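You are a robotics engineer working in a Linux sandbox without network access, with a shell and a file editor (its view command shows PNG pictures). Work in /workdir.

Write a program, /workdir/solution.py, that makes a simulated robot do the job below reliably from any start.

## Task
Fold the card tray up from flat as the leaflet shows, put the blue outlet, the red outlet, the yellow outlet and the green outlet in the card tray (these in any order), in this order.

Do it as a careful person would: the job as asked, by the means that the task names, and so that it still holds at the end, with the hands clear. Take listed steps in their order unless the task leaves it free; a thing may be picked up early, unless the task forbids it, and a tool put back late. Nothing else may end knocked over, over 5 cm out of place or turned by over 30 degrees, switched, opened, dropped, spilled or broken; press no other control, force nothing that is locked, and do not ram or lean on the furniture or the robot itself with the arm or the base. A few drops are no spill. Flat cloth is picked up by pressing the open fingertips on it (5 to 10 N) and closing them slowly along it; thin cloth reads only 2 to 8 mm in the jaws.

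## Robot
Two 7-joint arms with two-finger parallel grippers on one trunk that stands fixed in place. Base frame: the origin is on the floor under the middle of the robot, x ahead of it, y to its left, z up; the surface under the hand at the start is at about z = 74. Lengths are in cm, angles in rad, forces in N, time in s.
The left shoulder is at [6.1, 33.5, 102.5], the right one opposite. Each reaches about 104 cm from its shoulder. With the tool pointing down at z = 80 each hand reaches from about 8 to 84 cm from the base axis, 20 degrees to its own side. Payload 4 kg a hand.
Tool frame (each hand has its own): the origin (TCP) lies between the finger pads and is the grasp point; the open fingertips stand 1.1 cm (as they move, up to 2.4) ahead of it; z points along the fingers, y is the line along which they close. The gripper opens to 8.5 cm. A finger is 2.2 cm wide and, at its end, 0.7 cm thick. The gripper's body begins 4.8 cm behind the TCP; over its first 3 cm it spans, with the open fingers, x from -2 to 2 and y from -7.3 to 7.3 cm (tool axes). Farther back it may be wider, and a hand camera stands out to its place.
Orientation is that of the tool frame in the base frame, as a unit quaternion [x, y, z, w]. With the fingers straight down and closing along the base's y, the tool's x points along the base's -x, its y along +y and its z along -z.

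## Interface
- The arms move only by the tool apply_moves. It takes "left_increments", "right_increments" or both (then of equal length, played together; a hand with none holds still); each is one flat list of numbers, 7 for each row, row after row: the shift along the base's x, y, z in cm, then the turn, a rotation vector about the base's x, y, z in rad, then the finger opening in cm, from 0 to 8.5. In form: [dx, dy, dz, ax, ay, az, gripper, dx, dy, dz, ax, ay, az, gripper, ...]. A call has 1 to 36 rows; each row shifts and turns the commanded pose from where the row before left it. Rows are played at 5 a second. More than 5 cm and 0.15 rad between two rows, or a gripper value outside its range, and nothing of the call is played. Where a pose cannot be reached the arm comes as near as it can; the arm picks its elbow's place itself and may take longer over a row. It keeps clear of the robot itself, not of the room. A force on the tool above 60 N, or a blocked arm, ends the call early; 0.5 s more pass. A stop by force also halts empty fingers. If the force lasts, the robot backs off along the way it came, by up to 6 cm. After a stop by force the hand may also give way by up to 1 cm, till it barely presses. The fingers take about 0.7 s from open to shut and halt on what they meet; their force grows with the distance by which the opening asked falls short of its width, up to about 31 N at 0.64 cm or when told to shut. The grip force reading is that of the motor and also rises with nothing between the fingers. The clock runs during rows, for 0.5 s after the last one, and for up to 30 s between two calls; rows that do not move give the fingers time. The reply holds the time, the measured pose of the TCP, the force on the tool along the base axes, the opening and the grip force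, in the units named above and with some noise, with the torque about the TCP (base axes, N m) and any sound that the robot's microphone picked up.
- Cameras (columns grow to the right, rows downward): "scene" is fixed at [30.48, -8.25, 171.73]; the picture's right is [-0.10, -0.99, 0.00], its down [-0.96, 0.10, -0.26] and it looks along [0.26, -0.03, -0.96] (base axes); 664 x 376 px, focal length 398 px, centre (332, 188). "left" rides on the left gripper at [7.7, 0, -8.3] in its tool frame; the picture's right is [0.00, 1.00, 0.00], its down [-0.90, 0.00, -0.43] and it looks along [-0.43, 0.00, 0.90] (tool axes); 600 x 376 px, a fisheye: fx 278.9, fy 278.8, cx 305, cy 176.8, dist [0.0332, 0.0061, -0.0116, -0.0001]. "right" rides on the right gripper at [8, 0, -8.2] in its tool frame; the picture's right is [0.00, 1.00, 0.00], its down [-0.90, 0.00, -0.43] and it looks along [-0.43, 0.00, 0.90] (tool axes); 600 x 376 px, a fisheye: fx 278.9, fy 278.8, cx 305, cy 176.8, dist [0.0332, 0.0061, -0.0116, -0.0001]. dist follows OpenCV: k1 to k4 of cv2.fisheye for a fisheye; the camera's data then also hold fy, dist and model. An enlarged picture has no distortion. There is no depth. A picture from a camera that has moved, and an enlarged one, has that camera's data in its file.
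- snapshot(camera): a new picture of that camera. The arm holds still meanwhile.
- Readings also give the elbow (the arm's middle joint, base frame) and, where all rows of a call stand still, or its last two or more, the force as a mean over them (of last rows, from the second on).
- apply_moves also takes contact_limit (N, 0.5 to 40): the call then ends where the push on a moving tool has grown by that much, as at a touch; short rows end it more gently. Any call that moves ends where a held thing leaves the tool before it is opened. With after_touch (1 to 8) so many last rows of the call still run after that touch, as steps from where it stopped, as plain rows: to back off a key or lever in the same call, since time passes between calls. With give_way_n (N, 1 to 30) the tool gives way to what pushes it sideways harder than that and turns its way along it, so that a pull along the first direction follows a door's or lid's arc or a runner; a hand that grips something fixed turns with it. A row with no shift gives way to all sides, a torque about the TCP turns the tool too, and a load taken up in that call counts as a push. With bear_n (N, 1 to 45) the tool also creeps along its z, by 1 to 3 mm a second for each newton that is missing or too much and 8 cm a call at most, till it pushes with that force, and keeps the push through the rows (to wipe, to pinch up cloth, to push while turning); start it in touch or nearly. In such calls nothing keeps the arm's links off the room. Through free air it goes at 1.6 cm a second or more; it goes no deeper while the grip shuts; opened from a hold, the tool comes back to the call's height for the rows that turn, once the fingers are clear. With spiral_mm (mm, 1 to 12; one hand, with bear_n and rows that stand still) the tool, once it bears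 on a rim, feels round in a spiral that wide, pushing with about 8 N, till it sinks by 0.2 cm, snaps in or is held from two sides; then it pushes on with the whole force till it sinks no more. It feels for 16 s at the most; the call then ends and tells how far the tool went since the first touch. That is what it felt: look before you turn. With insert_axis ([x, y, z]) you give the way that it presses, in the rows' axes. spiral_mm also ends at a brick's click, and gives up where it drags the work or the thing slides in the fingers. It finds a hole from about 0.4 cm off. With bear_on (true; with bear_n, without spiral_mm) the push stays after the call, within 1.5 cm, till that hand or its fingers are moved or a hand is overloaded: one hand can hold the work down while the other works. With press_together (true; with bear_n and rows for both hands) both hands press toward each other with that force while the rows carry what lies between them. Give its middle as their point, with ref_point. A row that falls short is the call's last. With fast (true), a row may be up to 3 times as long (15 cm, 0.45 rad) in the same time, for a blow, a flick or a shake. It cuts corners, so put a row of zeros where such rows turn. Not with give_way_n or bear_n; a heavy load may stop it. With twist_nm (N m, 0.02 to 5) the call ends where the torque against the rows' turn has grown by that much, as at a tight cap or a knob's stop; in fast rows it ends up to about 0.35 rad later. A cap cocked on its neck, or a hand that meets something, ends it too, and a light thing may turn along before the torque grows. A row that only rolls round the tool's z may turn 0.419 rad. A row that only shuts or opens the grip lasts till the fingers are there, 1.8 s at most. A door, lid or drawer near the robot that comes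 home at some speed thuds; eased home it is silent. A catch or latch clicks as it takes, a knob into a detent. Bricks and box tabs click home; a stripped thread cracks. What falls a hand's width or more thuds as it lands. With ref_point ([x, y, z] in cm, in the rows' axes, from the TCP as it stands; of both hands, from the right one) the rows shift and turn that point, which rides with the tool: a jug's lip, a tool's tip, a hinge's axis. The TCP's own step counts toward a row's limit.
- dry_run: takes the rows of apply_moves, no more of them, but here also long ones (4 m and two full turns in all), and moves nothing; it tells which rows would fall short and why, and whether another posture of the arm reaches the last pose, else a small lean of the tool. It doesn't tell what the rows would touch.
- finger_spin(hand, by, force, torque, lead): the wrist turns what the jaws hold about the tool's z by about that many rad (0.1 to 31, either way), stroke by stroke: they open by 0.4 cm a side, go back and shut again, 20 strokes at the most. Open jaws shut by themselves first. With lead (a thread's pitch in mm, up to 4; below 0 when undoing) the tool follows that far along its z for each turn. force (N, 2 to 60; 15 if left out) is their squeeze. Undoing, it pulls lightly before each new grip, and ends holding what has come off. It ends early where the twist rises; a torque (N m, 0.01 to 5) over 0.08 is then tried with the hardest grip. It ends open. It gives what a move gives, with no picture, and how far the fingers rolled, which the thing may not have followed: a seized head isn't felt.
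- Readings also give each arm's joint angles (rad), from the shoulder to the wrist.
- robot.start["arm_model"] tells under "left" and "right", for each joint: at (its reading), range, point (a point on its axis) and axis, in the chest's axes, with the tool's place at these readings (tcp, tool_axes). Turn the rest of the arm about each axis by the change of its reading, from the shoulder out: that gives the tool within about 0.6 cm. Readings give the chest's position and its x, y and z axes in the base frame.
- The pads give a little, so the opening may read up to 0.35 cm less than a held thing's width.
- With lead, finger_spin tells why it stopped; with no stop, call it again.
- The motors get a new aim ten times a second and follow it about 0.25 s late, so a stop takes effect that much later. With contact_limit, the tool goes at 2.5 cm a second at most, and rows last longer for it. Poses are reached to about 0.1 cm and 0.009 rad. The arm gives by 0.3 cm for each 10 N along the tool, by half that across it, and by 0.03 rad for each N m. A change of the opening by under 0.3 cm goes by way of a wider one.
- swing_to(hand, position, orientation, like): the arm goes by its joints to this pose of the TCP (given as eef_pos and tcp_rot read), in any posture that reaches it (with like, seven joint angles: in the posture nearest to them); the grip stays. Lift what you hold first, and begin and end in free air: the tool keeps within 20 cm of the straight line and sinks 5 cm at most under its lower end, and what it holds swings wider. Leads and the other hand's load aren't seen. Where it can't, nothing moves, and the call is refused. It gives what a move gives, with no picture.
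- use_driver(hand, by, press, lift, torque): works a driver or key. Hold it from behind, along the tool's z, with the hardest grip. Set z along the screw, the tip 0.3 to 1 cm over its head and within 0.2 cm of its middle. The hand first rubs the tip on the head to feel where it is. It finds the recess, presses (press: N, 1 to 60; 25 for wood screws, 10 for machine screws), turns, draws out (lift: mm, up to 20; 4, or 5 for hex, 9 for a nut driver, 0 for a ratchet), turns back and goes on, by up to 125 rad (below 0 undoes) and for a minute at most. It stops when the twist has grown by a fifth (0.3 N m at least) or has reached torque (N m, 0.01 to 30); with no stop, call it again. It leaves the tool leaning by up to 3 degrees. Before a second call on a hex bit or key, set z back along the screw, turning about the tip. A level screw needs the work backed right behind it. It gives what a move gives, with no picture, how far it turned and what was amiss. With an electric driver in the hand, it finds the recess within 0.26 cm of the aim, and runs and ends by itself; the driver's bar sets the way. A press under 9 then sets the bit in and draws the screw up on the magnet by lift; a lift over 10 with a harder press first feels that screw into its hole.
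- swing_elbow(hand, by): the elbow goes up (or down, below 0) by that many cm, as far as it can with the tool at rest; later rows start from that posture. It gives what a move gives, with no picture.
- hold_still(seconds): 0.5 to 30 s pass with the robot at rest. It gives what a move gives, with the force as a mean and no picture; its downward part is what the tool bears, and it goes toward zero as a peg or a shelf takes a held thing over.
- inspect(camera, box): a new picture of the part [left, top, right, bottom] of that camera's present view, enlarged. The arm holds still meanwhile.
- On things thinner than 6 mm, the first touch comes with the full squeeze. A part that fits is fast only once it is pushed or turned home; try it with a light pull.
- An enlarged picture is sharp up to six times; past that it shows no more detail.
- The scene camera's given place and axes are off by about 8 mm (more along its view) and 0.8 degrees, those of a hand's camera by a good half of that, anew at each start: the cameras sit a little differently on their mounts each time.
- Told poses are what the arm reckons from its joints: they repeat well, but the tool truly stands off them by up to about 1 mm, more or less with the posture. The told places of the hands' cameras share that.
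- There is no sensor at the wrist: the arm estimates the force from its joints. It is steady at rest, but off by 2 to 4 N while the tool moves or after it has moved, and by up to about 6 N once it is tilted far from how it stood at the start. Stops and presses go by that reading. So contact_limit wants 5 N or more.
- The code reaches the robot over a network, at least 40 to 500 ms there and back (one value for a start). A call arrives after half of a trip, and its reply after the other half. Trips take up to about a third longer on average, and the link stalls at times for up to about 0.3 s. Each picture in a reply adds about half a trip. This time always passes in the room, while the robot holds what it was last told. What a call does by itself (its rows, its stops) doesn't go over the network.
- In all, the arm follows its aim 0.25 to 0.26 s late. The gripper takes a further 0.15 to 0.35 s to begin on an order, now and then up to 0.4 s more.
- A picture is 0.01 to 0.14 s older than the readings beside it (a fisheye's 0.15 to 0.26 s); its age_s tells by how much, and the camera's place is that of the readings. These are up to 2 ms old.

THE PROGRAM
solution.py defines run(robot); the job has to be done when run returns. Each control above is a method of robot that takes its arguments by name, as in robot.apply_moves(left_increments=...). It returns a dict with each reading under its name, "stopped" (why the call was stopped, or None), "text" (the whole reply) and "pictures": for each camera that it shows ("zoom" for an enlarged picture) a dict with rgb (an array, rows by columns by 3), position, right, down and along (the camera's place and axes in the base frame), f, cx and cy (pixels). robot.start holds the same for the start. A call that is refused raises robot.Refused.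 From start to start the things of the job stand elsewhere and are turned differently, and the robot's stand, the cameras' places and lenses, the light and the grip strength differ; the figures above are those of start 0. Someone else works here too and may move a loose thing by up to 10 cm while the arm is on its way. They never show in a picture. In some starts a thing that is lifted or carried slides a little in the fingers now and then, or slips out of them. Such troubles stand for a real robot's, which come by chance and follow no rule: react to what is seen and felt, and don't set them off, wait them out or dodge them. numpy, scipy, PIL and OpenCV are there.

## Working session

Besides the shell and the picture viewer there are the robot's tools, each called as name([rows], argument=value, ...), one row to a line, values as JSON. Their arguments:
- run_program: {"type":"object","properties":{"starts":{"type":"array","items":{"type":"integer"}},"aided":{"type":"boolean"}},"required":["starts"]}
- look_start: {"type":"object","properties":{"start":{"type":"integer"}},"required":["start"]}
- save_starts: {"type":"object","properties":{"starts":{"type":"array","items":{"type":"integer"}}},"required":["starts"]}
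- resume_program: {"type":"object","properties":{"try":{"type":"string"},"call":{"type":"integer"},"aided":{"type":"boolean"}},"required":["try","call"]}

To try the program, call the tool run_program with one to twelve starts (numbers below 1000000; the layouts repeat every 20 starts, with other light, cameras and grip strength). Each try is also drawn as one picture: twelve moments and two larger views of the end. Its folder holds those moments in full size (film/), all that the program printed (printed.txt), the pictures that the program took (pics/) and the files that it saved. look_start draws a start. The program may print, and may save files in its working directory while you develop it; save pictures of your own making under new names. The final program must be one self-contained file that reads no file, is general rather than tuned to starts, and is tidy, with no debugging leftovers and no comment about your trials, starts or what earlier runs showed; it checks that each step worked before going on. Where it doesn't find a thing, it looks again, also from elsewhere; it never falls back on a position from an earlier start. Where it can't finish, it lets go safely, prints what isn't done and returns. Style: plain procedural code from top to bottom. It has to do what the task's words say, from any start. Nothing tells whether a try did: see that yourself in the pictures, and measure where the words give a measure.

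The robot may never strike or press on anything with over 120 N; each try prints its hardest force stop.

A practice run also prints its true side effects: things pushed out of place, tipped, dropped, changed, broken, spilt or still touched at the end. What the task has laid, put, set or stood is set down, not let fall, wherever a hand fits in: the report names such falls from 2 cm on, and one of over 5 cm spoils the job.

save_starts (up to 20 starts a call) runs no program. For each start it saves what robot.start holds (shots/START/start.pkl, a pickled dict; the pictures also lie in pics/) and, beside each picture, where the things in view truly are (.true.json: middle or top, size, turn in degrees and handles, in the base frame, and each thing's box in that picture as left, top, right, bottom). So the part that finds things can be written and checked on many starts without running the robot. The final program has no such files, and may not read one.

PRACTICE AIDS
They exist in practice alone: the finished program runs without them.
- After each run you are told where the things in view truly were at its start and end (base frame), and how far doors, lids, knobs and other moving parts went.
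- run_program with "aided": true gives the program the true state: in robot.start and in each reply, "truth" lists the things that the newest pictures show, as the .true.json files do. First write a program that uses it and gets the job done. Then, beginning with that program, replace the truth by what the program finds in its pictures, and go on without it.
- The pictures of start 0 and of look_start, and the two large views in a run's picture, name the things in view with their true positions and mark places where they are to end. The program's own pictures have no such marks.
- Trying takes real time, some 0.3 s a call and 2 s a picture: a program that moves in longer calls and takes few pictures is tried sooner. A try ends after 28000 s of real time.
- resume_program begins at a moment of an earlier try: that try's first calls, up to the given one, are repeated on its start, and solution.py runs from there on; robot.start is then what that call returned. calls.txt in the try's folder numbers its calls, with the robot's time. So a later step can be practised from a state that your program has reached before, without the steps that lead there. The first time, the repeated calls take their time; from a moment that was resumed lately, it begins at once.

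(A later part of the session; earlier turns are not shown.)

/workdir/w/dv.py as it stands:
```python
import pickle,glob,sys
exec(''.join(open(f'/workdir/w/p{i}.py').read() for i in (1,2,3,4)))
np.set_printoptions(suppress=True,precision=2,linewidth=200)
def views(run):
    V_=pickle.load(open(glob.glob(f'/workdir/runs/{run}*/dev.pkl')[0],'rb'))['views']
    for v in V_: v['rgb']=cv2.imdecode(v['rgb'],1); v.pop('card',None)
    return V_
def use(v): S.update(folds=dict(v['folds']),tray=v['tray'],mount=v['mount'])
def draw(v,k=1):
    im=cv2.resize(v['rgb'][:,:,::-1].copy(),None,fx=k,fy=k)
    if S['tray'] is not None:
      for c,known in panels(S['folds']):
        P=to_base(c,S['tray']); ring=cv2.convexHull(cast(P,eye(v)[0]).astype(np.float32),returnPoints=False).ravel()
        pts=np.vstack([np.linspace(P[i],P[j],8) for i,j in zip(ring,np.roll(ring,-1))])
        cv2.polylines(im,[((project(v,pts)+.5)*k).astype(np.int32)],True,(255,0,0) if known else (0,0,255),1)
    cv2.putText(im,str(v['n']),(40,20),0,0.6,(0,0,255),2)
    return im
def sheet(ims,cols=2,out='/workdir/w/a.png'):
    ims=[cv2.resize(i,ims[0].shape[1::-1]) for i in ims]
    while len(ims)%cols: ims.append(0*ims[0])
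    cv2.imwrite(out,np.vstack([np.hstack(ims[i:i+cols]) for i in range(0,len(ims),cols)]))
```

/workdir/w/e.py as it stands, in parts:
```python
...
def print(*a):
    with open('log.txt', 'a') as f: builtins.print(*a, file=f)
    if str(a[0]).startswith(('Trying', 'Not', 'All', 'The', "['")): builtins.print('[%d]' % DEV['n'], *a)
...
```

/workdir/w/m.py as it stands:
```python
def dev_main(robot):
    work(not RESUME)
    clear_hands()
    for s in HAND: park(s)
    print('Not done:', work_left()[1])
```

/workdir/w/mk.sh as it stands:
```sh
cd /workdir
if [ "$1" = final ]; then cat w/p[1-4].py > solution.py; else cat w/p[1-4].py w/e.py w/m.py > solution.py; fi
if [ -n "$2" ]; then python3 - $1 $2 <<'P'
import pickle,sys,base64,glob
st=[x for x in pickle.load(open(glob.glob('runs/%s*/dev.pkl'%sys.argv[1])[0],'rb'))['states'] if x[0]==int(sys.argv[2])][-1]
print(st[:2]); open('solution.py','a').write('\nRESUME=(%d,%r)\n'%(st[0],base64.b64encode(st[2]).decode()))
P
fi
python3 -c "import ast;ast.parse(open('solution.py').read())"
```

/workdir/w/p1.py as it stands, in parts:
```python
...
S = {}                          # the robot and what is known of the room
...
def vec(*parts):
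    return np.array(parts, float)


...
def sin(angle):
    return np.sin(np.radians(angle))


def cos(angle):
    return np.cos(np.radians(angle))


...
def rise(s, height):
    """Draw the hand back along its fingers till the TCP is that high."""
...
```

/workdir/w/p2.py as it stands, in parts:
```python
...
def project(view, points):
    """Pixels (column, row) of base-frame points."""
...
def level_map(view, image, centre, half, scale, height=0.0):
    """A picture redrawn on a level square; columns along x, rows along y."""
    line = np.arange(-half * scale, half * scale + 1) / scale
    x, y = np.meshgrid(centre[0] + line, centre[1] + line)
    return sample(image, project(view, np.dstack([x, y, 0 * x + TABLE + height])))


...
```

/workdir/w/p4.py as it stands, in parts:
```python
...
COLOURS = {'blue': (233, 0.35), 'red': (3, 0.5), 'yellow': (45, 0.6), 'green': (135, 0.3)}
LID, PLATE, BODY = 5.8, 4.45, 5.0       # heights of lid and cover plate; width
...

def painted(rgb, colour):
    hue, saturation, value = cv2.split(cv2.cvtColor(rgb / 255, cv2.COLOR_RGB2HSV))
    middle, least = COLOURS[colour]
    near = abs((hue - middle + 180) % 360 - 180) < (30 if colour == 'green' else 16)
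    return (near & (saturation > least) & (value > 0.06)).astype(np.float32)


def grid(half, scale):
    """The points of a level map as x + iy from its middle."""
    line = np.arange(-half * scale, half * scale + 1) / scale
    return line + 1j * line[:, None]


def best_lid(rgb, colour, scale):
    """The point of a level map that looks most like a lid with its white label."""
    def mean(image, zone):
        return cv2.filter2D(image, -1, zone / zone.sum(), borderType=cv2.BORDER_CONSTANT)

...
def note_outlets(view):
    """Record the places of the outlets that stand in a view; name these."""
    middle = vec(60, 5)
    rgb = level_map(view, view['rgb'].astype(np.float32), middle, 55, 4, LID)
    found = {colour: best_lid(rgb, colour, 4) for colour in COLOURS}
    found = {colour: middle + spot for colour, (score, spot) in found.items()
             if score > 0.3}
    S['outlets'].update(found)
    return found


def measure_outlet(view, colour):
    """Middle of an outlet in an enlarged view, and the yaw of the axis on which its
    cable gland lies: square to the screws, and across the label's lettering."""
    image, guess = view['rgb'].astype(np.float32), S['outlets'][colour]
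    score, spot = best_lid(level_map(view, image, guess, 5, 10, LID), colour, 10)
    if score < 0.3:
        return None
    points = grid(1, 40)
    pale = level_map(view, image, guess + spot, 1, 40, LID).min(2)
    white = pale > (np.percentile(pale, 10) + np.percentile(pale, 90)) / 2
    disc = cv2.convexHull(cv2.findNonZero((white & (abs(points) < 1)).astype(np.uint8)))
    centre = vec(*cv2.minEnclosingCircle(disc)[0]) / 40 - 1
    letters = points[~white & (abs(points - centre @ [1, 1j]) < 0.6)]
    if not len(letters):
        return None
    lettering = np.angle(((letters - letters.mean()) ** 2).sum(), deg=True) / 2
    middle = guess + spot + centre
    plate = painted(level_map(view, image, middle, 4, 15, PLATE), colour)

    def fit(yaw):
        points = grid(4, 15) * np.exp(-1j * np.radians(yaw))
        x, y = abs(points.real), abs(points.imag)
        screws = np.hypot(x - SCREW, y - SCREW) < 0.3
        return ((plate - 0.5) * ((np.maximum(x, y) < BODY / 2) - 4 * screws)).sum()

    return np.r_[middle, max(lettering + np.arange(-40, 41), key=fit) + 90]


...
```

```bash
cd /workdir; grep -B9 -A12 "Trying" runs/039_start42/log.txt | cut -c1-120; grep -h -E "STOP|short|reach" runs/039*/log.txt runs/038*/log.txt | cut -c1-120 | sort | uniq -c | sort -rn | head -12; python3 - <<'P'
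exec(open('/workdir/w/dv.py').read())
V_=[v for v in views('039_start42') if 378<v['n']<392]
print([v['n'] for v in V_]); ims=[]
for v in V_[-2:]: use(v); ims.append(draw(v,1.2))
sheet(ims)
P
```

```text
   in tray {'b': [4.1, 3.0], 'r': [-4.3, 3.2]}
== [363] t=874 stow('green',)
  exam green 1 [59.5, -25.0, 166.4] err [-0.0, -0.01] -0.6 q7 2.5
  exam green 1 [59.5, -25.1, 166.6] err [-0.03, -0.07] -0.4 q7 0.7
   [378] lower 0.01 g6.63 [-0.5, 1.9, 1.0]
  see+1 [41.8, 8.5, -100.4] err[0.07, 0.22, -0.4] BW=86 FW=86 LBE=90 LFE=90 LIW=92 LOW=90 LWT=88 RIW=92 ROW=90 RWT=87
   [385] lower 0.82 g5.00 [1.3, 2.0, 1.2]
  see+1 [41.7, 8.3, -100.5] err[0.04, 0.01, -0.55] BW=86 FW=86 LFE=90 LIW=92 LOW=90 LWT=88 RFE=90 RIW=92 ROW=90 RWT=87
   in tray {'b': [4.1, 3.1], 'r': [-4.4, 3.3]}
Trying again, since the green outlet is not to be seen in the tray
== [399] t=952 stow('yellow',)
  exam yellow 1 [59.3, -13.8, 101.4] err [-0.01, 0.08] 0.4 q7 2.5
  exam yellow 1 [59.3, -13.8, 100.8] err [-0.01, 0.11] -0.2 q7 2.3
   [414] lower 0.01 g6.60 [1.3, 1.9, -0.3]
  see+1 [41.8, 8.4, -100.5] err[0.07, 0.13, -0.46] BW=86 FW=86 LBE=90 LIW=92 LOW=90 LWT=88 RBE=90 RIW=92 ROW=90 RWT=87
   [421] lower 0.89 g5.00 [0.3, 2.3, 1.1]
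  see+1 [41.7, 8.3, -100.4] err[0.01, 0.03, -0.42] BW=86 FW=86 LBE=90 LIW=92 LOW=90 LWT=88 RBE=90 RIW=92 ROW=90 RWT=87
   in tray {'b': [4.1, 3.1], 'r': [-4.3, 3.3], 'y': [-4.4, -3.1], 'g': [3.9, -3.0]}
Not done: []
[383, 391]
```

View /workdir/w/a.png

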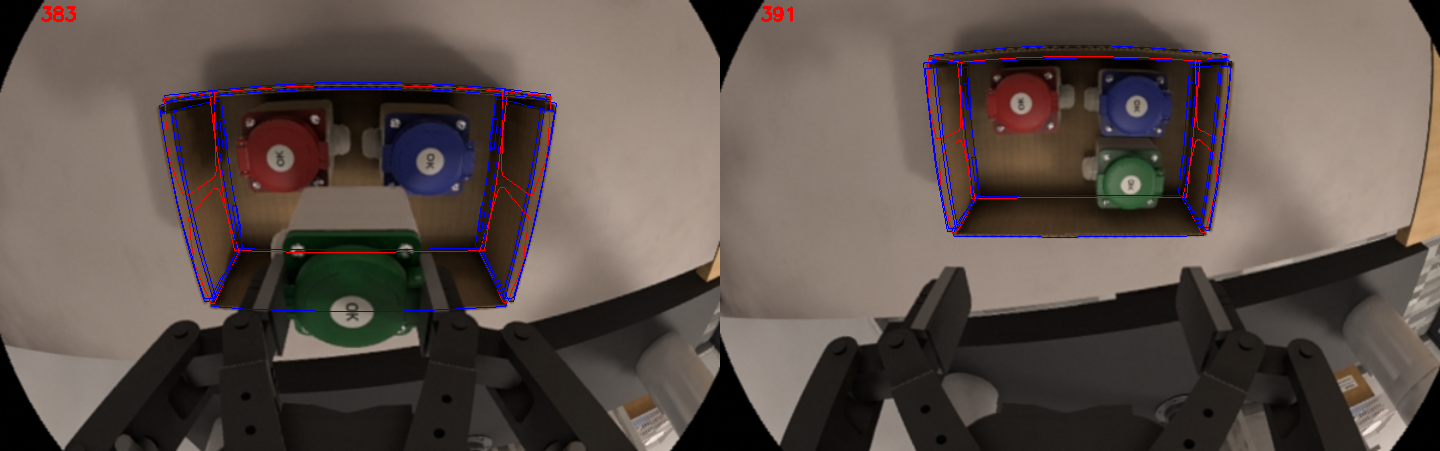

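```bash
cd /workdir; python3 - <<'P'
s=open('w/p4.py').read()
s=s.replace('''def painted(rgb, colour):''','''def balanced(view):
    """A picture with its colour cast taken out."""
    rgb = view['rgb'].astype(np.float32)
    greys = rgb[(rgb.min(2) > 0.7 * rgb.max(2)) & (rgb.max(2) > 50)]
    tint = np.median(greys / greys.mean(1, keepdims=True), 0) if len(greys) else 1
    return rgb / tint


def painted(rgb, colour):''')
s=s.replace("level_map(view, view['rgb'].astype(np.float32), middle, 55, 4, LID)","level_map(view, balanced(view), middle, 55, 4, LID)")
s=s.replace("image, guess = view['rgb'].astype(np.float32), S['outlets'][colour]","image, guess = balanced(view), S['outlets'][colour]")
open('w/p4.py','w').write(s)
P
cat > w/t11.py <<'P'
exec(open('/workdir/w/dv.py').read())
import os
H={c:[] for c in COLOURS}; sc={c:[] for c in COLOURS}; false=[]; card=[]
for run in sys.argv[1:]:
 for d in sorted(glob.glob('/workdir/runs/%s*'%run)):
  for v in views(os.path.basename(d)):
    if v.get('model')!='fisheye': continue
    use(v); im=balanced(v); big=level_map(v,im,vec(60,5),55,4,LID)
    for c in COLOURS:
        t=v['truth'].get(c+' outlet')
        if not t: continue
        p=vec(*t['centre'][:2])+0.6*vec(-sin(t['yaw']),cos(t['yaw']))
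        s_,sp=best_lid(big,c,4); e=np.linalg.norm(sp+[60,5]-p)
        if e>2.5 and s_>0.12: false.append((round(s_,2),round(e,1),d[-7:],v['n'],c))
        if t['centre'][2]>78: continue
        px=project(v,vec(*p,80)); 
        if not(20<px[0]<580 and 15<px[1]<215) or np.linalg.norm(p-v['position'][:2])>25: continue
        m=level_map(v,im,p,2,4,LID); r=abs(grid(2,4)); hsv=cv2.cvtColor(m/255,cv2.COLOR_RGB2HSV)[(r>1.05)&(r<1.75)]
        H[c].append((np.median((hsv[:,0]-COLOURS[c][0]+180)%360-180),np.percentile(hsv[:,1],30))); sc[c].append((round(s_,2) if e<2.5 else 0,d[-7:],v['n']))
for c in H: a=np.array(H[c]); print(c,len(a),'hue',np.percentile(a[:,0],[1,5,50,95,99]),'sat',np.percentile(a[:,1],[1,5,25,50]),sorted(sc[c])[:4])
print(sorted(false)[::-1][:8])
P
python3 w/t11.py 038 039
```

```text
blue 85 hue [-1.48 -1.32 -0.93 -0.56 27.59] sat [0.52 0.59 0.68 0.69] [(0.14, 'start42', 419), (0.65, 'start43', 420), (0.66, 'start42', 391), (0.66, 'start47', 370)]
red 96 hue [-131.37   -2.63   -1.67   -1.06   47.94] sat [0.27 0.52 0.64 0.68] [(0.05, 'start41', 410), (0.08, 'start44', 384), (0.09, 'start47', 456), (0.12, 'start43', 356)]
yellow 126 hue [-32.68   0.63   1.73   3.03   3.54] sat [0.27 0.53 0.76 0.78] [(0.1, 'start43', 384), (0.1, 'start43', 412), (0.13, 'start44', 398), (0.15, 'start41', 382)]
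green 71 hue [-123.91  -33.53    2.72    4.11   95.45] sat [0.34 0.36 0.49 0.55] [(0.09, 'start44', 412), (0.12, 'start44', 384), (0.13, 'start48', 424), (0.14, 'start48', 450)]
[(0.71, np.float64(10.0), 'start47', 351, 'red'), (0.68, np.float64(2.6), 'start42', 24, 'blue'), (0.58, np.float64(5.2), 'start41', 356, 'red'), (0.56, np.float64(4.3), 'start44', 384, 'yellow'), (0.54, np.float64(4.5), 'start43', 356, 'yellow'), (0.52, np.float64(5.0), 'start41', 330, 'yellow'), (0.51, np.float64(4.3), 'start42', 329, 'blue'), (0.51, np.float64(4.1), 'start42', 419, 'yellow')]
```

```bash
cd /workdir; sed -i "s/^COLOURS = .*/COLOURS = {'blue': (232, 0.3), 'red': (2, 0.35), 'yellow': (46, 0.55), 'green': (137, 0.2)}/" w/p4.py; python3 w/t11.py 039_start42 | cut -c1-260; sh w/mk.sh
```

```text
blue 22 hue [ -0.21  -0.16   0.26   0.92 137.54] sat [0.34 0.57 0.63 0.68] [(0.15, 'start42', 419), (0.66, 'start42', 391), (0.68, 'start42', 355), (0.68, 'start42', 363)]
red 12 hue [-1.2  -1.17 -0.67 18.12 36.11] sat [0.59 0.6  0.63 0.69] [(0.16, 'start42', 419), (0.68, 'start42', 391), (0.7, 'start42', 363), (0.7, 'start42', 383)]
yellow 23 hue [-5.43  0.36  0.62  1.65  1.86] sat [0.13 0.5  0.77 0.77] [(0.73, 'start42', 143), (0.73, 'start42', 162), (0.74, 'start42', 21), (0.74, 'start42', 98)]
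green 11 hue [-0.29 -0.28  0.29  1.48  1.69] sat [0.36 0.39 0.45 0.53] [(0.6, 'start42', 391), (0.66, 'start42', 399), (0.69, 'start42', 374), (0.71, 'start42', 86)]
[(0.68, np.float64(2.6), 'start42', 24, 'blue'), (0.55, np.float64(4.6), 'start42', 355, 'red'), (0.51, np.float64(4.3), 'start42', 329, 'blue'), (0.51, np.float64(4.1), 'start42', 419, 'yellow'), (0.46, np.float64(7.1), 'start42', 45, 'green'), (0.32, np.floa
```

run_program(starts=[60,45,46,49], aided=true)

```text
start 60: the program ran to its end; ended at 1027 s after 403 calls; force stops 0; side effects: tested was dropped, not set down; yellow outlet was let fall 7 cm into its place; picture: runs/040_start60/film.png
truly, at the start (base frame, cm): card tray middle [49.2, -6.3, 74.1], turned -57.0 degrees; blue outlet middle [69.3, 11.7, 76.9], turned -44.0 degrees; card tray inside top [49.5, -6.0, 74.3], turned -57.0 degrees; red outlet middle [70.5, -10.8, 76.9], turned -93.0 degrees; yellow outlet middle [72.0, -19.6, 76.9], turned 168.0 degrees; green outlet middle [73.7, -30.9, 76.9], turned -110.0 degrees; card tray left back ear middle [50.1, 10.5, 74.1], turned to 0.0 degrees (shut 90.0, open 0.0); card tray left outer wall middle [41.4, 5.7, 74.1], turned to 0.0 degrees (shut 90.0, open 0.0); card tray left wall top middle [39.4, 8.8, 74.1], turned to 0.0 degrees (shut 90.0, open 0.0); card tray back wall middle [57.6, -0.8, 74.1], turned to 0.0 degrees (shut 90.0, open 0.0); card tray left inner wall middle [37.3, 11.9, 74.1], turned to 0.0 degrees (shut 90.0, open 0.0); card tray right front ear middle [48.2, -23.0, 74.1], turned to 0.0 degrees (shut 90.0, open 0.0); card tray left front ear middle [33.5, -0.4, 74.1], turned to 0.0 degrees (shut 90.0, open 0.0); card tray right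 inner wall middle [61.0, -24.4, 74.1], turned to 0.0 degrees (shut 90.0, open 0.0); card tray right wall top middle [59.0, -21.3, 74.1], turned to 0.0 degrees (shut 90.0, open 0.0); card tray right outer wall middle [57.0, -18.2, 74.1], turned to 0.0 degrees (shut 90.0, open 0.0)
truly, at the end (base frame, cm): card tray middle [49.5, 0.6, 74.1], turned -76.0 degrees; blue outlet middle [69.3, 11.7, 76.9], turned -44.0 degrees; card tray inside top [49.9, 0.7, 74.3], turned -76.0 degrees; red outlet middle [70.7, -10.5, 76.9], turned -92.0 degrees; yellow outlet middle [55.9, -27.8, 76.5], turned 102.0 degrees; green outlet middle [53.5, -2.3, 77.2], turned -165.0 degrees; lamp barrel middle [60.4, -63.5, 75.6], turned -90.0 degrees; frosted lens middle [60.4, -72.5, 75.2], turned -90.0 degrees
truly, parts that move: card tray left back ear turns from 90 (shut) to 0 (open) degrees: 0 at the start, -27.9 to 144.1 on the way, 89.6 at the end; card tray left outer wall turns from 90 (shut) to 0 (open) degrees: 0 at the start, 0 to 90.4 on the way, 89.6 at the end; card tray left wall top turns from 90 (shut) to 0 (open) degrees: 0 at the start, -0.1 to 97.9 on the way, 86.9 at the end; card tray back wall turns from 90 (shut) to 0 (open) degrees: 0 at the start, 0 to 147.2 on the way, 86.6 at the end; card tray left inner wall turns from 90 (shut) to 0 (open) degrees: 0 at the start, 0 to 109.8 on the way, 92.5 at the end; card tray right front ear turns from 90 (shut) to 0 (open) degrees: 0 at the start, -27.2 to 144.3 on the way, 89.6 at the end; card tray left front ear turns from 90 (shut) to 0 (open) degrees: 0 at the start, -27.2 to 147 on the way, 89.6 at the end; card tray right inner wall turns from 90 (shut) to 0 (open) degrees: 0 at the start, 0 to 109.7 on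 the way, 93.1 at the end
[352] Trying again, since the outlet slipped out of the fingers
[392] Trying again, since the left hand fell short of its aim
[394] Trying again, since the left hand fell short of its aim
[396] Trying again, since the left hand fell short of its aim
[398] Trying again, since the left hand fell short of its aim
[403] Not done: ['put in the blue outlet', 'put in the red outlet', 'put in the yellow outlet']

start 45: the program ran to its end; ended at 906 s after 418 calls; force stops 0; side effects: none; picture: runs/040_start45/film.png
truly, at the start (base frame, cm): card tray middle [40.4, -8.9, 74.1], turned -72.0 degrees; blue outlet middle [70.5, 12.7, 76.9], turned 75.0 degrees; card tray inside top [40.7, -8.8, 74.3], turned -72.0 degrees; red outlet middle [65.1, -1.0, 76.9], turned 166.0 degrees; yellow outlet middle [64.0, -11.7, 76.9], turned -60.0 degrees; green outlet middle [60.8, -27.5, 76.9], turned -49.0 degrees; card tray right wall top middle [46.0, -26.0, 74.1], turned to 0.0 degrees (shut 90.0, open 0.0); card tray right inner wall middle [47.2, -29.5, 74.1], turned to 0.0 degrees (shut 90.0, open 0.0); card tray left back ear middle [45.5, 7.0, 74.1], turned to 0.0 degrees (shut 90.0, open 0.0); card tray right outer wall middle [44.8, -22.4, 74.1], turned to 0.0 degrees (shut 90.0, open 0.0); card tray left outer wall middle [35.9, 4.6, 74.1], turned to 0.0 degrees (shut 90.0, open 0.0); card tray right back ear middle [54.0, -18.6, 74.1], turned to 0.0 degrees (shut 90.0, open 0.0); card tray left wall top middle [34.7, 8.2, 74.1], turned to 0.0 degrees (shut 90.0, open 0.0); card tray right front ear middle [35.2, -24.8, 74.1], turned to 0.0 degrees (shut 90.0, open 0.0); card tray left inner wall middle [33.6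, 11.7, 74.1], turned to 0.0 degrees (shut 90.0, open 0.0); card tray back wall middle [49.9, -5.7, 74.1], turned to 0.0 degrees (shut 90.0, open 0.0)
truly, at the end (base frame, cm): card tray middle [40.5, -2.6, 74.1], turned -75.0 degrees; blue outlet middle [44.7, -6.6, 77.2], turned 15.0 degrees; card tray inside top [40.9, -2.5, 74.3], turned -75.0 degrees; red outlet middle [42.2, 3.1, 77.2], turned -165.0 degrees; yellow outlet middle [38.8, -8.2, 77.2], turned 16.0 degrees; green outlet middle [36.4, 0.2, 77.2], turned 15.0 degrees; lamp barrel middle [50.4, -63.5, 75.6], turned -90.0 degrees; frosted lens middle [50.4, -72.5, 75.2], turned -90.0 degrees; heat sink middle [62.4, -70.5, 75.2], turned -90.0 degrees; glare ring middle [50.4, -81.5, 74.9], turned -90.0 degrees
truly, parts that move: card tray right wall top turns from 90 (shut) to 0 (open) degrees: 0 at the start, 0 to 97.9 on the way, 87.9 at the end; card tray right inner wall turns from 90 (shut) to 0 (open) degrees: 0 at the start, 0 to 109.9 on the way, 91.5 at the end; card tray left back ear turns from 90 (shut) to 0 (open) degrees: 0 at the start, -31.7 to 144.5 on the way, 89.6 at the end; card tray right outer wall turns from 90 (shut) to 0 (open) degrees: 0 at the start, 0 to 90.4 on the way, 89.6 at the end; card tray left outer wall turns from 90 (shut) to 0 (open) degrees: 0 at the start, 0 to 90.4 on the way, 89.6 at the end; card tray right back ear turns from 90 (shut) to 0 (open) degrees: 0 at the start, -31.7 to 145.2 on the way, 89.6 at the end; card tray left wall top turns from 90 (shut) to 0 (open) degrees: 0 at the start, 0 to 97.5 on the way, 88.3 at the end; card tray right front ear turns from 90 (shut) to 0 (open) degrees: 0 at the start, -27.9 to 144.9 on the way, 89.6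 at the end
[418] Not done: []

start 46: the program ran to its end; ended at 925 s after 383 calls; force stops 1, the hardest at 60 N; side effects: none; picture: runs/040_start46/film.png
truly, at the start (base frame, cm): card tray middle [45.7, 18.7, 74.1], turned -106.0 degrees; blue outlet middle [64.6, 22.2, 76.9], turned -6.0 degrees; card tray inside top [46.0, 18.6, 74.3], turned -106.0 degrees; red outlet middle [64.4, 3.9, 76.9], turned -172.0 degrees; yellow outlet middle [68.4, -17.6, 76.9], turned -115.0 degrees; green outlet middle [63.2, -7.9, 76.9], turned -159.0 degrees; card tray left outer wall middle [49.5, 32.4, 74.1], turned to 0.0 degrees (shut 90.0, open 0.0); card tray left wall top middle [50.5, 36.0, 74.1], turned to 0.0 degrees (shut 90.0, open 0.0); card tray left front ear middle [39.7, 34.4, 74.1], turned to 0.0 degrees (shut 90.0, open 0.0); card tray left back ear middle [58.9, 29.0, 74.1], turned to 0.0 degrees (shut 90.0, open 0.0); card tray front wall middle [36.0, 21.4, 74.1], turned to 0.0 degrees (shut 90.0, open 0.0); card tray left inner wall middle [51.5, 39.6, 74.1], turned to 0.0 degrees (shut 90.0, open 0.0); card tray back wall middle [55.3, 16.0, 74.1], turned to 0.0 degrees (shut 90.0, open 0.0); card tray right outer wall middle [41.8, 5.0, 74.1], turned to 0.0 degrees (shut 90.0, open 0.0); card tray right inner wall middle [39.8, -2.1, 74.1], turned to 0.0 degrees (shut 90.0, open 0.0); card tray right front ear middle [32.5, 8.4, 74.1], turned to 0.0 degrees (shut 90.0, open 0.0)
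truly, at the end (base frame, cm): card tray middle [43.6, 16.4, 74.1], turned -105.0 degrees; blue outlet middle [64.6, 22.2, 76.9], turned -6.0 degrees; card tray inside top [44.0, 16.3, 74.3], turned -105.0 degrees; red outlet middle [64.4, 3.9, 76.9], turned -172.0 degrees; yellow outlet middle [68.4, -17.6, 76.9], turned -115.0 degrees; green outlet middle [63.2, -7.9, 76.9], turned -159.0 degrees; lamp barrel middle [55.4, -48.5, 75.6], turned -90.0 degrees; frosted lens middle [55.4, -57.5, 75.2], turned -90.0 degrees; card tray left wall top middle [46.3, 26.6, 81.0], turned to 75.2 degrees (shut 90.0, open 0.0); card tray left front ear middle [42.6, 27.6, 77.6], turned to 89.6 degrees (shut 90.0, open 0.0); glare ring middle [55.4, -66.5, 74.9], turned -90.0 degrees; card tray left outer wall middle [46.4, 26.9, 77.6], turned to 89.7 degrees (shut 90.0, open 0.0); card tray left inner wall middle [46.2, 26.2, 77.8], turned to 104.0 degrees (shut 90.0, open 0.0); card tray left back ear middle [50.1, 25.6, 77.6], turned to 89.6 degrees (shut 90.0, open 0.0); heat sink middle [67.4, -55.5, 75.2], turned -90.0 degrees; diode board middle [65.4, -66.0, 74.9], turned -90.0 degrees
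truly, parts that move: card tray left outer wall turns from 90 (shut) to 0 (open) degrees: 0 at the start, 0 to 90.4 on the way, 89.7 at the end; card tray left wall top turns from 90 (shut) to 0 (open) degrees: 0 at the start, -0.1 to 97.5 on the way, 75.2 at the end; card tray left front ear turns from 90 (shut) to 0 (open) degrees: 0 at the start, -27 to 146.9 on the way, 89.6 at the end; card tray left back ear turns from 90 (shut) to 0 (open) degrees: 0 at the start, -27.9 to 142.8 on the way, 89.6 at the end; card tray front wall turns from 90 (shut) to 0 (open) degrees: 0 at the start, 0 to 146.2 on the way, 85.9 at the end; card tray left inner wall turns from 90 (shut) to 0 (open) degrees: 0 at the start, 0 to 109.5 on the way, 104 at the end; card tray back wall turns from 90 (shut) to 0 (open) degrees: 0 at the start, 0 to 147.1 on the way, 85.9 at the end; card tray right outer wall turns from 90 (shut) to 0 (open) degrees: 0 at the start, 0 to 90.4 on the way, 89.6 at the end
[291] Trying again, since the left hand was stopped: stopped in row 3 (right hand): the force on the tool passed its limit at 60 N (the readings are from after the stop); the commanded pose is now the measured one
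[316] Trying again, since the tray is not where the left hand looks
[337] Trying again, since the tray is not where the left hand looks
[358] Trying again, since the tray is not where the left hand looks
[379] Trying again, since the tray is not where the left hand looks
[383] Not done: ['fold the end', 'put in the blue outlet', 'put in the red outlet', 'put in the yellow outlet', 'put in the green outlet']

start 49: the program ran to its end; ended at 990 s after 425 calls; force stops 0; side effects: none; picture: runs/040_start49/film.png
truly, at the start (base frame, cm): card tray middle [40.1, -0.7, 74.1], turned -98.0 degrees; blue outlet middle [67.7, 24.2, 76.9], turned 162.0 degrees; card tray inside top [40.5, -0.8, 74.3], turned -98.0 degrees; red outlet middle [65.1, 10.0, 76.9], turned -111.0 degrees; yellow outlet middle [68.8, -3.8, 76.9], turned 26.0 degrees; green outlet middle [66.4, -20.0, 76.9], turned -12.0 degrees; card tray right back ear middle [48.2, -15.4, 74.1], turned to 0.0 degrees (shut 90.0, open 0.0); card tray right wall top middle [37.7, -18.5, 74.1], turned to 0.0 degrees (shut 90.0, open 0.0); card tray right inner wall middle [37.2, -22.2, 74.1], turned to 0.0 degrees (shut 90.0, open 0.0); card tray right outer wall middle [38.2, -14.8, 74.1], turned to 0.0 degrees (shut 90.0, open 0.0); card tray left inner wall middle [43.0, 20.8, 74.1], turned to 0.0 degrees (shut 90.0, open 0.0); card tray left wall top middle [42.5, 17.1, 74.1], turned to 0.0 degrees (shut 90.0, open 0.0); card tray left outer wall middle [42.0, 13.4, 74.1], turned to 0.0 degrees (shut 90.0, open 0.0); card tray left back ear middle [51.8, 11.3, 74.1], turned to 0.0 degrees (shut 90.0, open 0.0); card tray back wall middle [50.1, -2.0, 74.1], turned to 0.0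 degrees (shut 90.0, open 0.0); card tray right front ear middle [28.5, -12.8, 74.1], turned to 0.0 degrees (shut 90.0, open 0.0)
truly, at the end (base frame, cm): card tray middle [41.2, 4.8, 74.1], turned -90.0 degrees; blue outlet middle [44.5, 9.7, 77.2], turned -180.0 degrees; card tray inside top [41.6, 4.8, 74.3], turned -90.0 degrees; red outlet middle [38.0, 9.7, 77.2], turned 180.0 degrees; yellow outlet middle [44.4, 0.0, 77.2], turned 0.0 degrees; green outlet middle [38.4, 0.0, 77.2], turned 1.0 degrees; lamp barrel middle [55.4, -58.5, 75.6], turned -90.0 degrees; frosted lens middle [55.4, -67.5, 75.2], turned -90.0 degrees; glare ring middle [55.4, -76.5, 74.9], turned -90.0 degrees; card tray left wall top middle [41.2, 15.3, 81.0], turned to 88.6 degrees (shut 90.0, open 0.0); heat sink middle [67.4, -65.5, 75.2], turned -90.0 degrees; card tray left outer wall middle [41.2, 15.7, 77.6], turned to 89.6 degrees (shut 90.0, open 0.0)
truly, parts that move: card tray right back ear turns from 90 (shut) to 0 (open) degrees: 0 at the start, -33 to 146.3 on the way, 89.6 at the end; card tray right wall top turns from 90 (shut) to 0 (open) degrees: 0 at the start, 0 to 98.9 on the way, 87.8 at the end; card tray right inner wall turns from 90 (shut) to 0 (open) degrees: 0 at the start, 0 to 109.2 on the way, 91.6 at the end; card tray right outer wall turns from 90 (shut) to 0 (open) degrees: 0 at the start, 0 to 90.4 on the way, 89.6 at the end; card tray left inner wall turns from 90 (shut) to 0 (open) degrees: 0 at the start, 0 to 108.6 on the way, 90.8 at the end; card tray left wall top turns from 90 (shut) to 0 (open) degrees: 0 at the start, 0 to 98.3 on the way, 88.6 at the end; card tray left outer wall turns from 90 (shut) to 0 (open) degrees: 0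 at the start, 0 to 90.4 on the way, 89.6 at the end; card tray left back ear turns from 90 (shut) to 0 (open) degrees: 0 at the start, -33 to 144 on the way, 89.6 at the end
[425] Not done: []
```

```bash
cd /workdir; sed -n '/stow(.green/,$p' runs/040_start60/log.txt | cut -c1-200; awk '$1>=345 && $1<=356' runs/040_start60/calls.txt | tr '\n' ';'; echo; echo; grep -B14 -A8 -m1 "Trying" runs/040_start46/log.txt | cut -c1-180;  awk '$1>=280 && $1<=300' runs/040_start46/calls.txt | tr '\n' ';'
```

```text
== [308] t=843 stow('green',)
  exam green 1 [74.3, -31.1, 159.9] err [0.04, -0.04] -0.1 q7 2.9
  exam green 1 [74.2, -31.2, 159.2] err [-0.02, -0.1] -0.8 q7 1.0
   [323] lower 0.05 g6.59 [1.3, 0.3, 0.1]
  see+1 [49.4, 0.6, -75.6] err[-0.07, -0.04, 0.38] BW=87 FW=86 LIW=92 LOW=90 LWT=87 RBE=90 RFE=90 RIW=93 ROW=90 RWT=86
   [330] lower 0.88 g5.05 [0.9, 1.3, 2.1]
  see+1 [49.5, 0.5, -75.2] err[-0.0, -0.13, 0.78] BW=87 FW=86 LFE=90 LIW=92 LOW=90 LWT=87 RFE=90 RIW=93 ROW=90 RWT=86
   in tray {'g': [4.4, 3.2]}
== [336] t=908 stow('yellow',)
  exam yellow 1 [71.9, -20.3, 78.5] err [0.03, -0.08] 0.5 q7 2.8
  exam yellow 1 [71.9, -20.3, 76.1] err [0.04, -0.09] -1.9 q7 2.4
   [349] lower -0.04 g6.64 [2.3, 1.0, 1.0]
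   [352] STOP stopped in row 8 (right hand): the held thing left the tool; the commanded pose is now the
Trying again, since the outlet slipped out of the fingers
== [378] t=983 stow('blue',)
  exam blue -1 [69.7, 12.0, 45.8] err [0.02, -0.14] -0.2 q7 2.8
   [387] left hand out of reach, approached as far as the arm can: row 4 (row 4: joint 7 at its end (1 is at the shoulder); short by 1.2 cm and 0.105 rad)
  exam blue -1 [69.8, 12.0, 45.4] err [0.03, -0.16] -0.6 q7 3.1
   [392] left hand out of reach, approached as far as the arm can: row 1 (row 1: joint 7 at its end (1 is at the shoulder); short by 1.4 cm and 0.052 rad)
Trying again, since the left hand fell short of its aim
   [394] left hand out of reach, approached as far as the arm can: row 1 (row 1: joint 7 at its end (1 is at the shoulder); short by 1.6 cm and 0.0 rad)
Trying again, since the left hand fell short of its aim
   [396] left hand out of reach, approached as far as the arm can: row 1 (row 1: joint 7 at its end (1 is at the shoulder); short by 1.1 cm and 0.0 rad)
Trying again, since the left hand fell short of its aim
   [398] left hand out of reach, approached as far as the arm can: row 1 (row 1: joint 7 at its end (1 is at the shoulder); short by 0.8 cm and 0.0 rad)
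Trying again, since the left hand fell short of its aim
   [400] left hand out of reach, approached as far as the arm can: row 1 (row 1: joint 7 at its end (1 is at the shoulder); short by 1.5 cm and 0.0 rad)
   [401] left hand out of reach, approached as far as the arm can: row 1 (row 1: joint 7 at its end (1 is at the shoulder); short by 0.7 cm and 0.0 rad)
Not done: ['put in the blue outlet', 'put in the red outlet', 'put in the yellow outlet']
345 929.0 s snapshot;346 930.6 s hold_still;347 931.0 s inspect;348 932.4 s apply_moves;349 935.5 s apply_moves;350 938.5 s apply_moves;351 940.6 s apply_moves;352 943.0 s apply_moves;353 945.9 s apply_moves;354 946.9 s apply_moves;355 949.0 s swing_to;356 950.6 s apply_moves;

== [224] t=559 raise_end(1, 0.6699999999999999)
   angle ('end', 1) 40
== [239] t=594 roll_end(1,)
   [248] heard: click, click
  see+1 [43.3, 16.5, -105.0] err[-0.06, -0.06, -0.01] LBE=84 LFE=86 RBE=90 RFE=90 RIW=93 ROW=90 RWT=86
   angle ('end', 1) 90
== [260] t=649 close_end(-1, 0.6699999999999999)
  see-1 [43.3, 16.7, -104.9] err[-0.08, 0.06, 0.07] LBE=84 LFE=86 RBE=90 RFE=90 RIW=93 ROW=90 RWT=86
  see-1 [43.4, 16.8, -104.9] err[-0.11, 0.08, 0.07] BW=86 FW=86 LBE=84 LFE=86 RBE=90 RFE=90 RIW=93 ROW=90 RWT=86
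   pinned [4.04 0.01 0.59] [0.6, 0.8, -0.3, 1.8, 0.1, 0.2, -2.7]
== [272] t=673 raise_end(-1, 0.6699999999999999)
   angle ('end', -1) 36
== [287] t=706 roll_end(-1,)
   [291] STOP stopped in row 3 (right hand): the force on the tool passed its limit at 60 N (the reading
Trying again, since the left hand was stopped: stopped in row 3 (right hand): the force on the tool passed its limit at 60 N (the readings are from after the stop); the commanded p
== [307] t=779 close_end(-1, 0.8200000000000001)
Trying again, since the tray is not where the left hand looks
== [328] t=820 close_end(-1, 0.52)
Trying again, since the tray is not where the left hand looks
== [349] t=860 close_end(-1, 0.6699999999999999)
Trying again, since the tray is not where the left hand looks
== [370] t=900 close_end(-1, 0.8200000000000001)
Trying again, since the tray is not where the left hand looks
280 694.0 s apply_moves;281 698.3 s apply_moves;282 701.1 s apply_moves;283 702.1 s apply_moves;284 703.4 s apply_moves;285 704.9 s apply_moves;286 706.0 s hold_still;287 706.2 s snapshot;288 710.7 s apply_moves;289 717.5 s apply_moves;290 724.6 s apply_moves;291 725.7 s apply_moves;292 728.4 s apply_moves;293 730.2 s apply_moves;294 732.9 s apply_moves;295 734.5 s apply_moves;296 749.4 s swing_to;297 750.7 s apply_moves;298 760.3 s swing_to;299 761.6 s apply_moves;300 762.8 s hold_still;
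```

```bash
cd /workdir
python3 - <<'P'
exec(open('/workdir/w/dv.py').read())
V_=[v for v in views('040_start60') if 352<v['n']<378]
print([(v['n'],v['side']) for v in V_], V_[0]['truth']['yellow outlet'])
v=[v for v in V_ if v['side']==1]
ims=[]
for w in v[:3]:
    use(w); p=project(w,vec(55.9,-27.8,76.5)).astype(int); im=cv2.copyMakeBorder(w['rgb'][:,:,::-1],60,60,60,60,0)
    ims.append(cv2.resize(im[p[1]:p[1]+120,p[0]:p[0]+120],(376,376),interpolation=cv2.INTER_CUBIC))
cv2.imwrite('w/a.png',np.hstack([v[0]['rgb'][:,:,::-1]]+ims[:2]))
P
```

```text
[(360, 1), (362, -1), (368, 1), (370, -1), (376, 1)] {'name': 'yellow outlet', 'centre': [55.9, -27.8, 76.5], 'size': [5.0, 6.2, 5.8], 'yaw': 102.0, 'tilt': 90, 'foot_top_z': [74.0, 79.0]}
```

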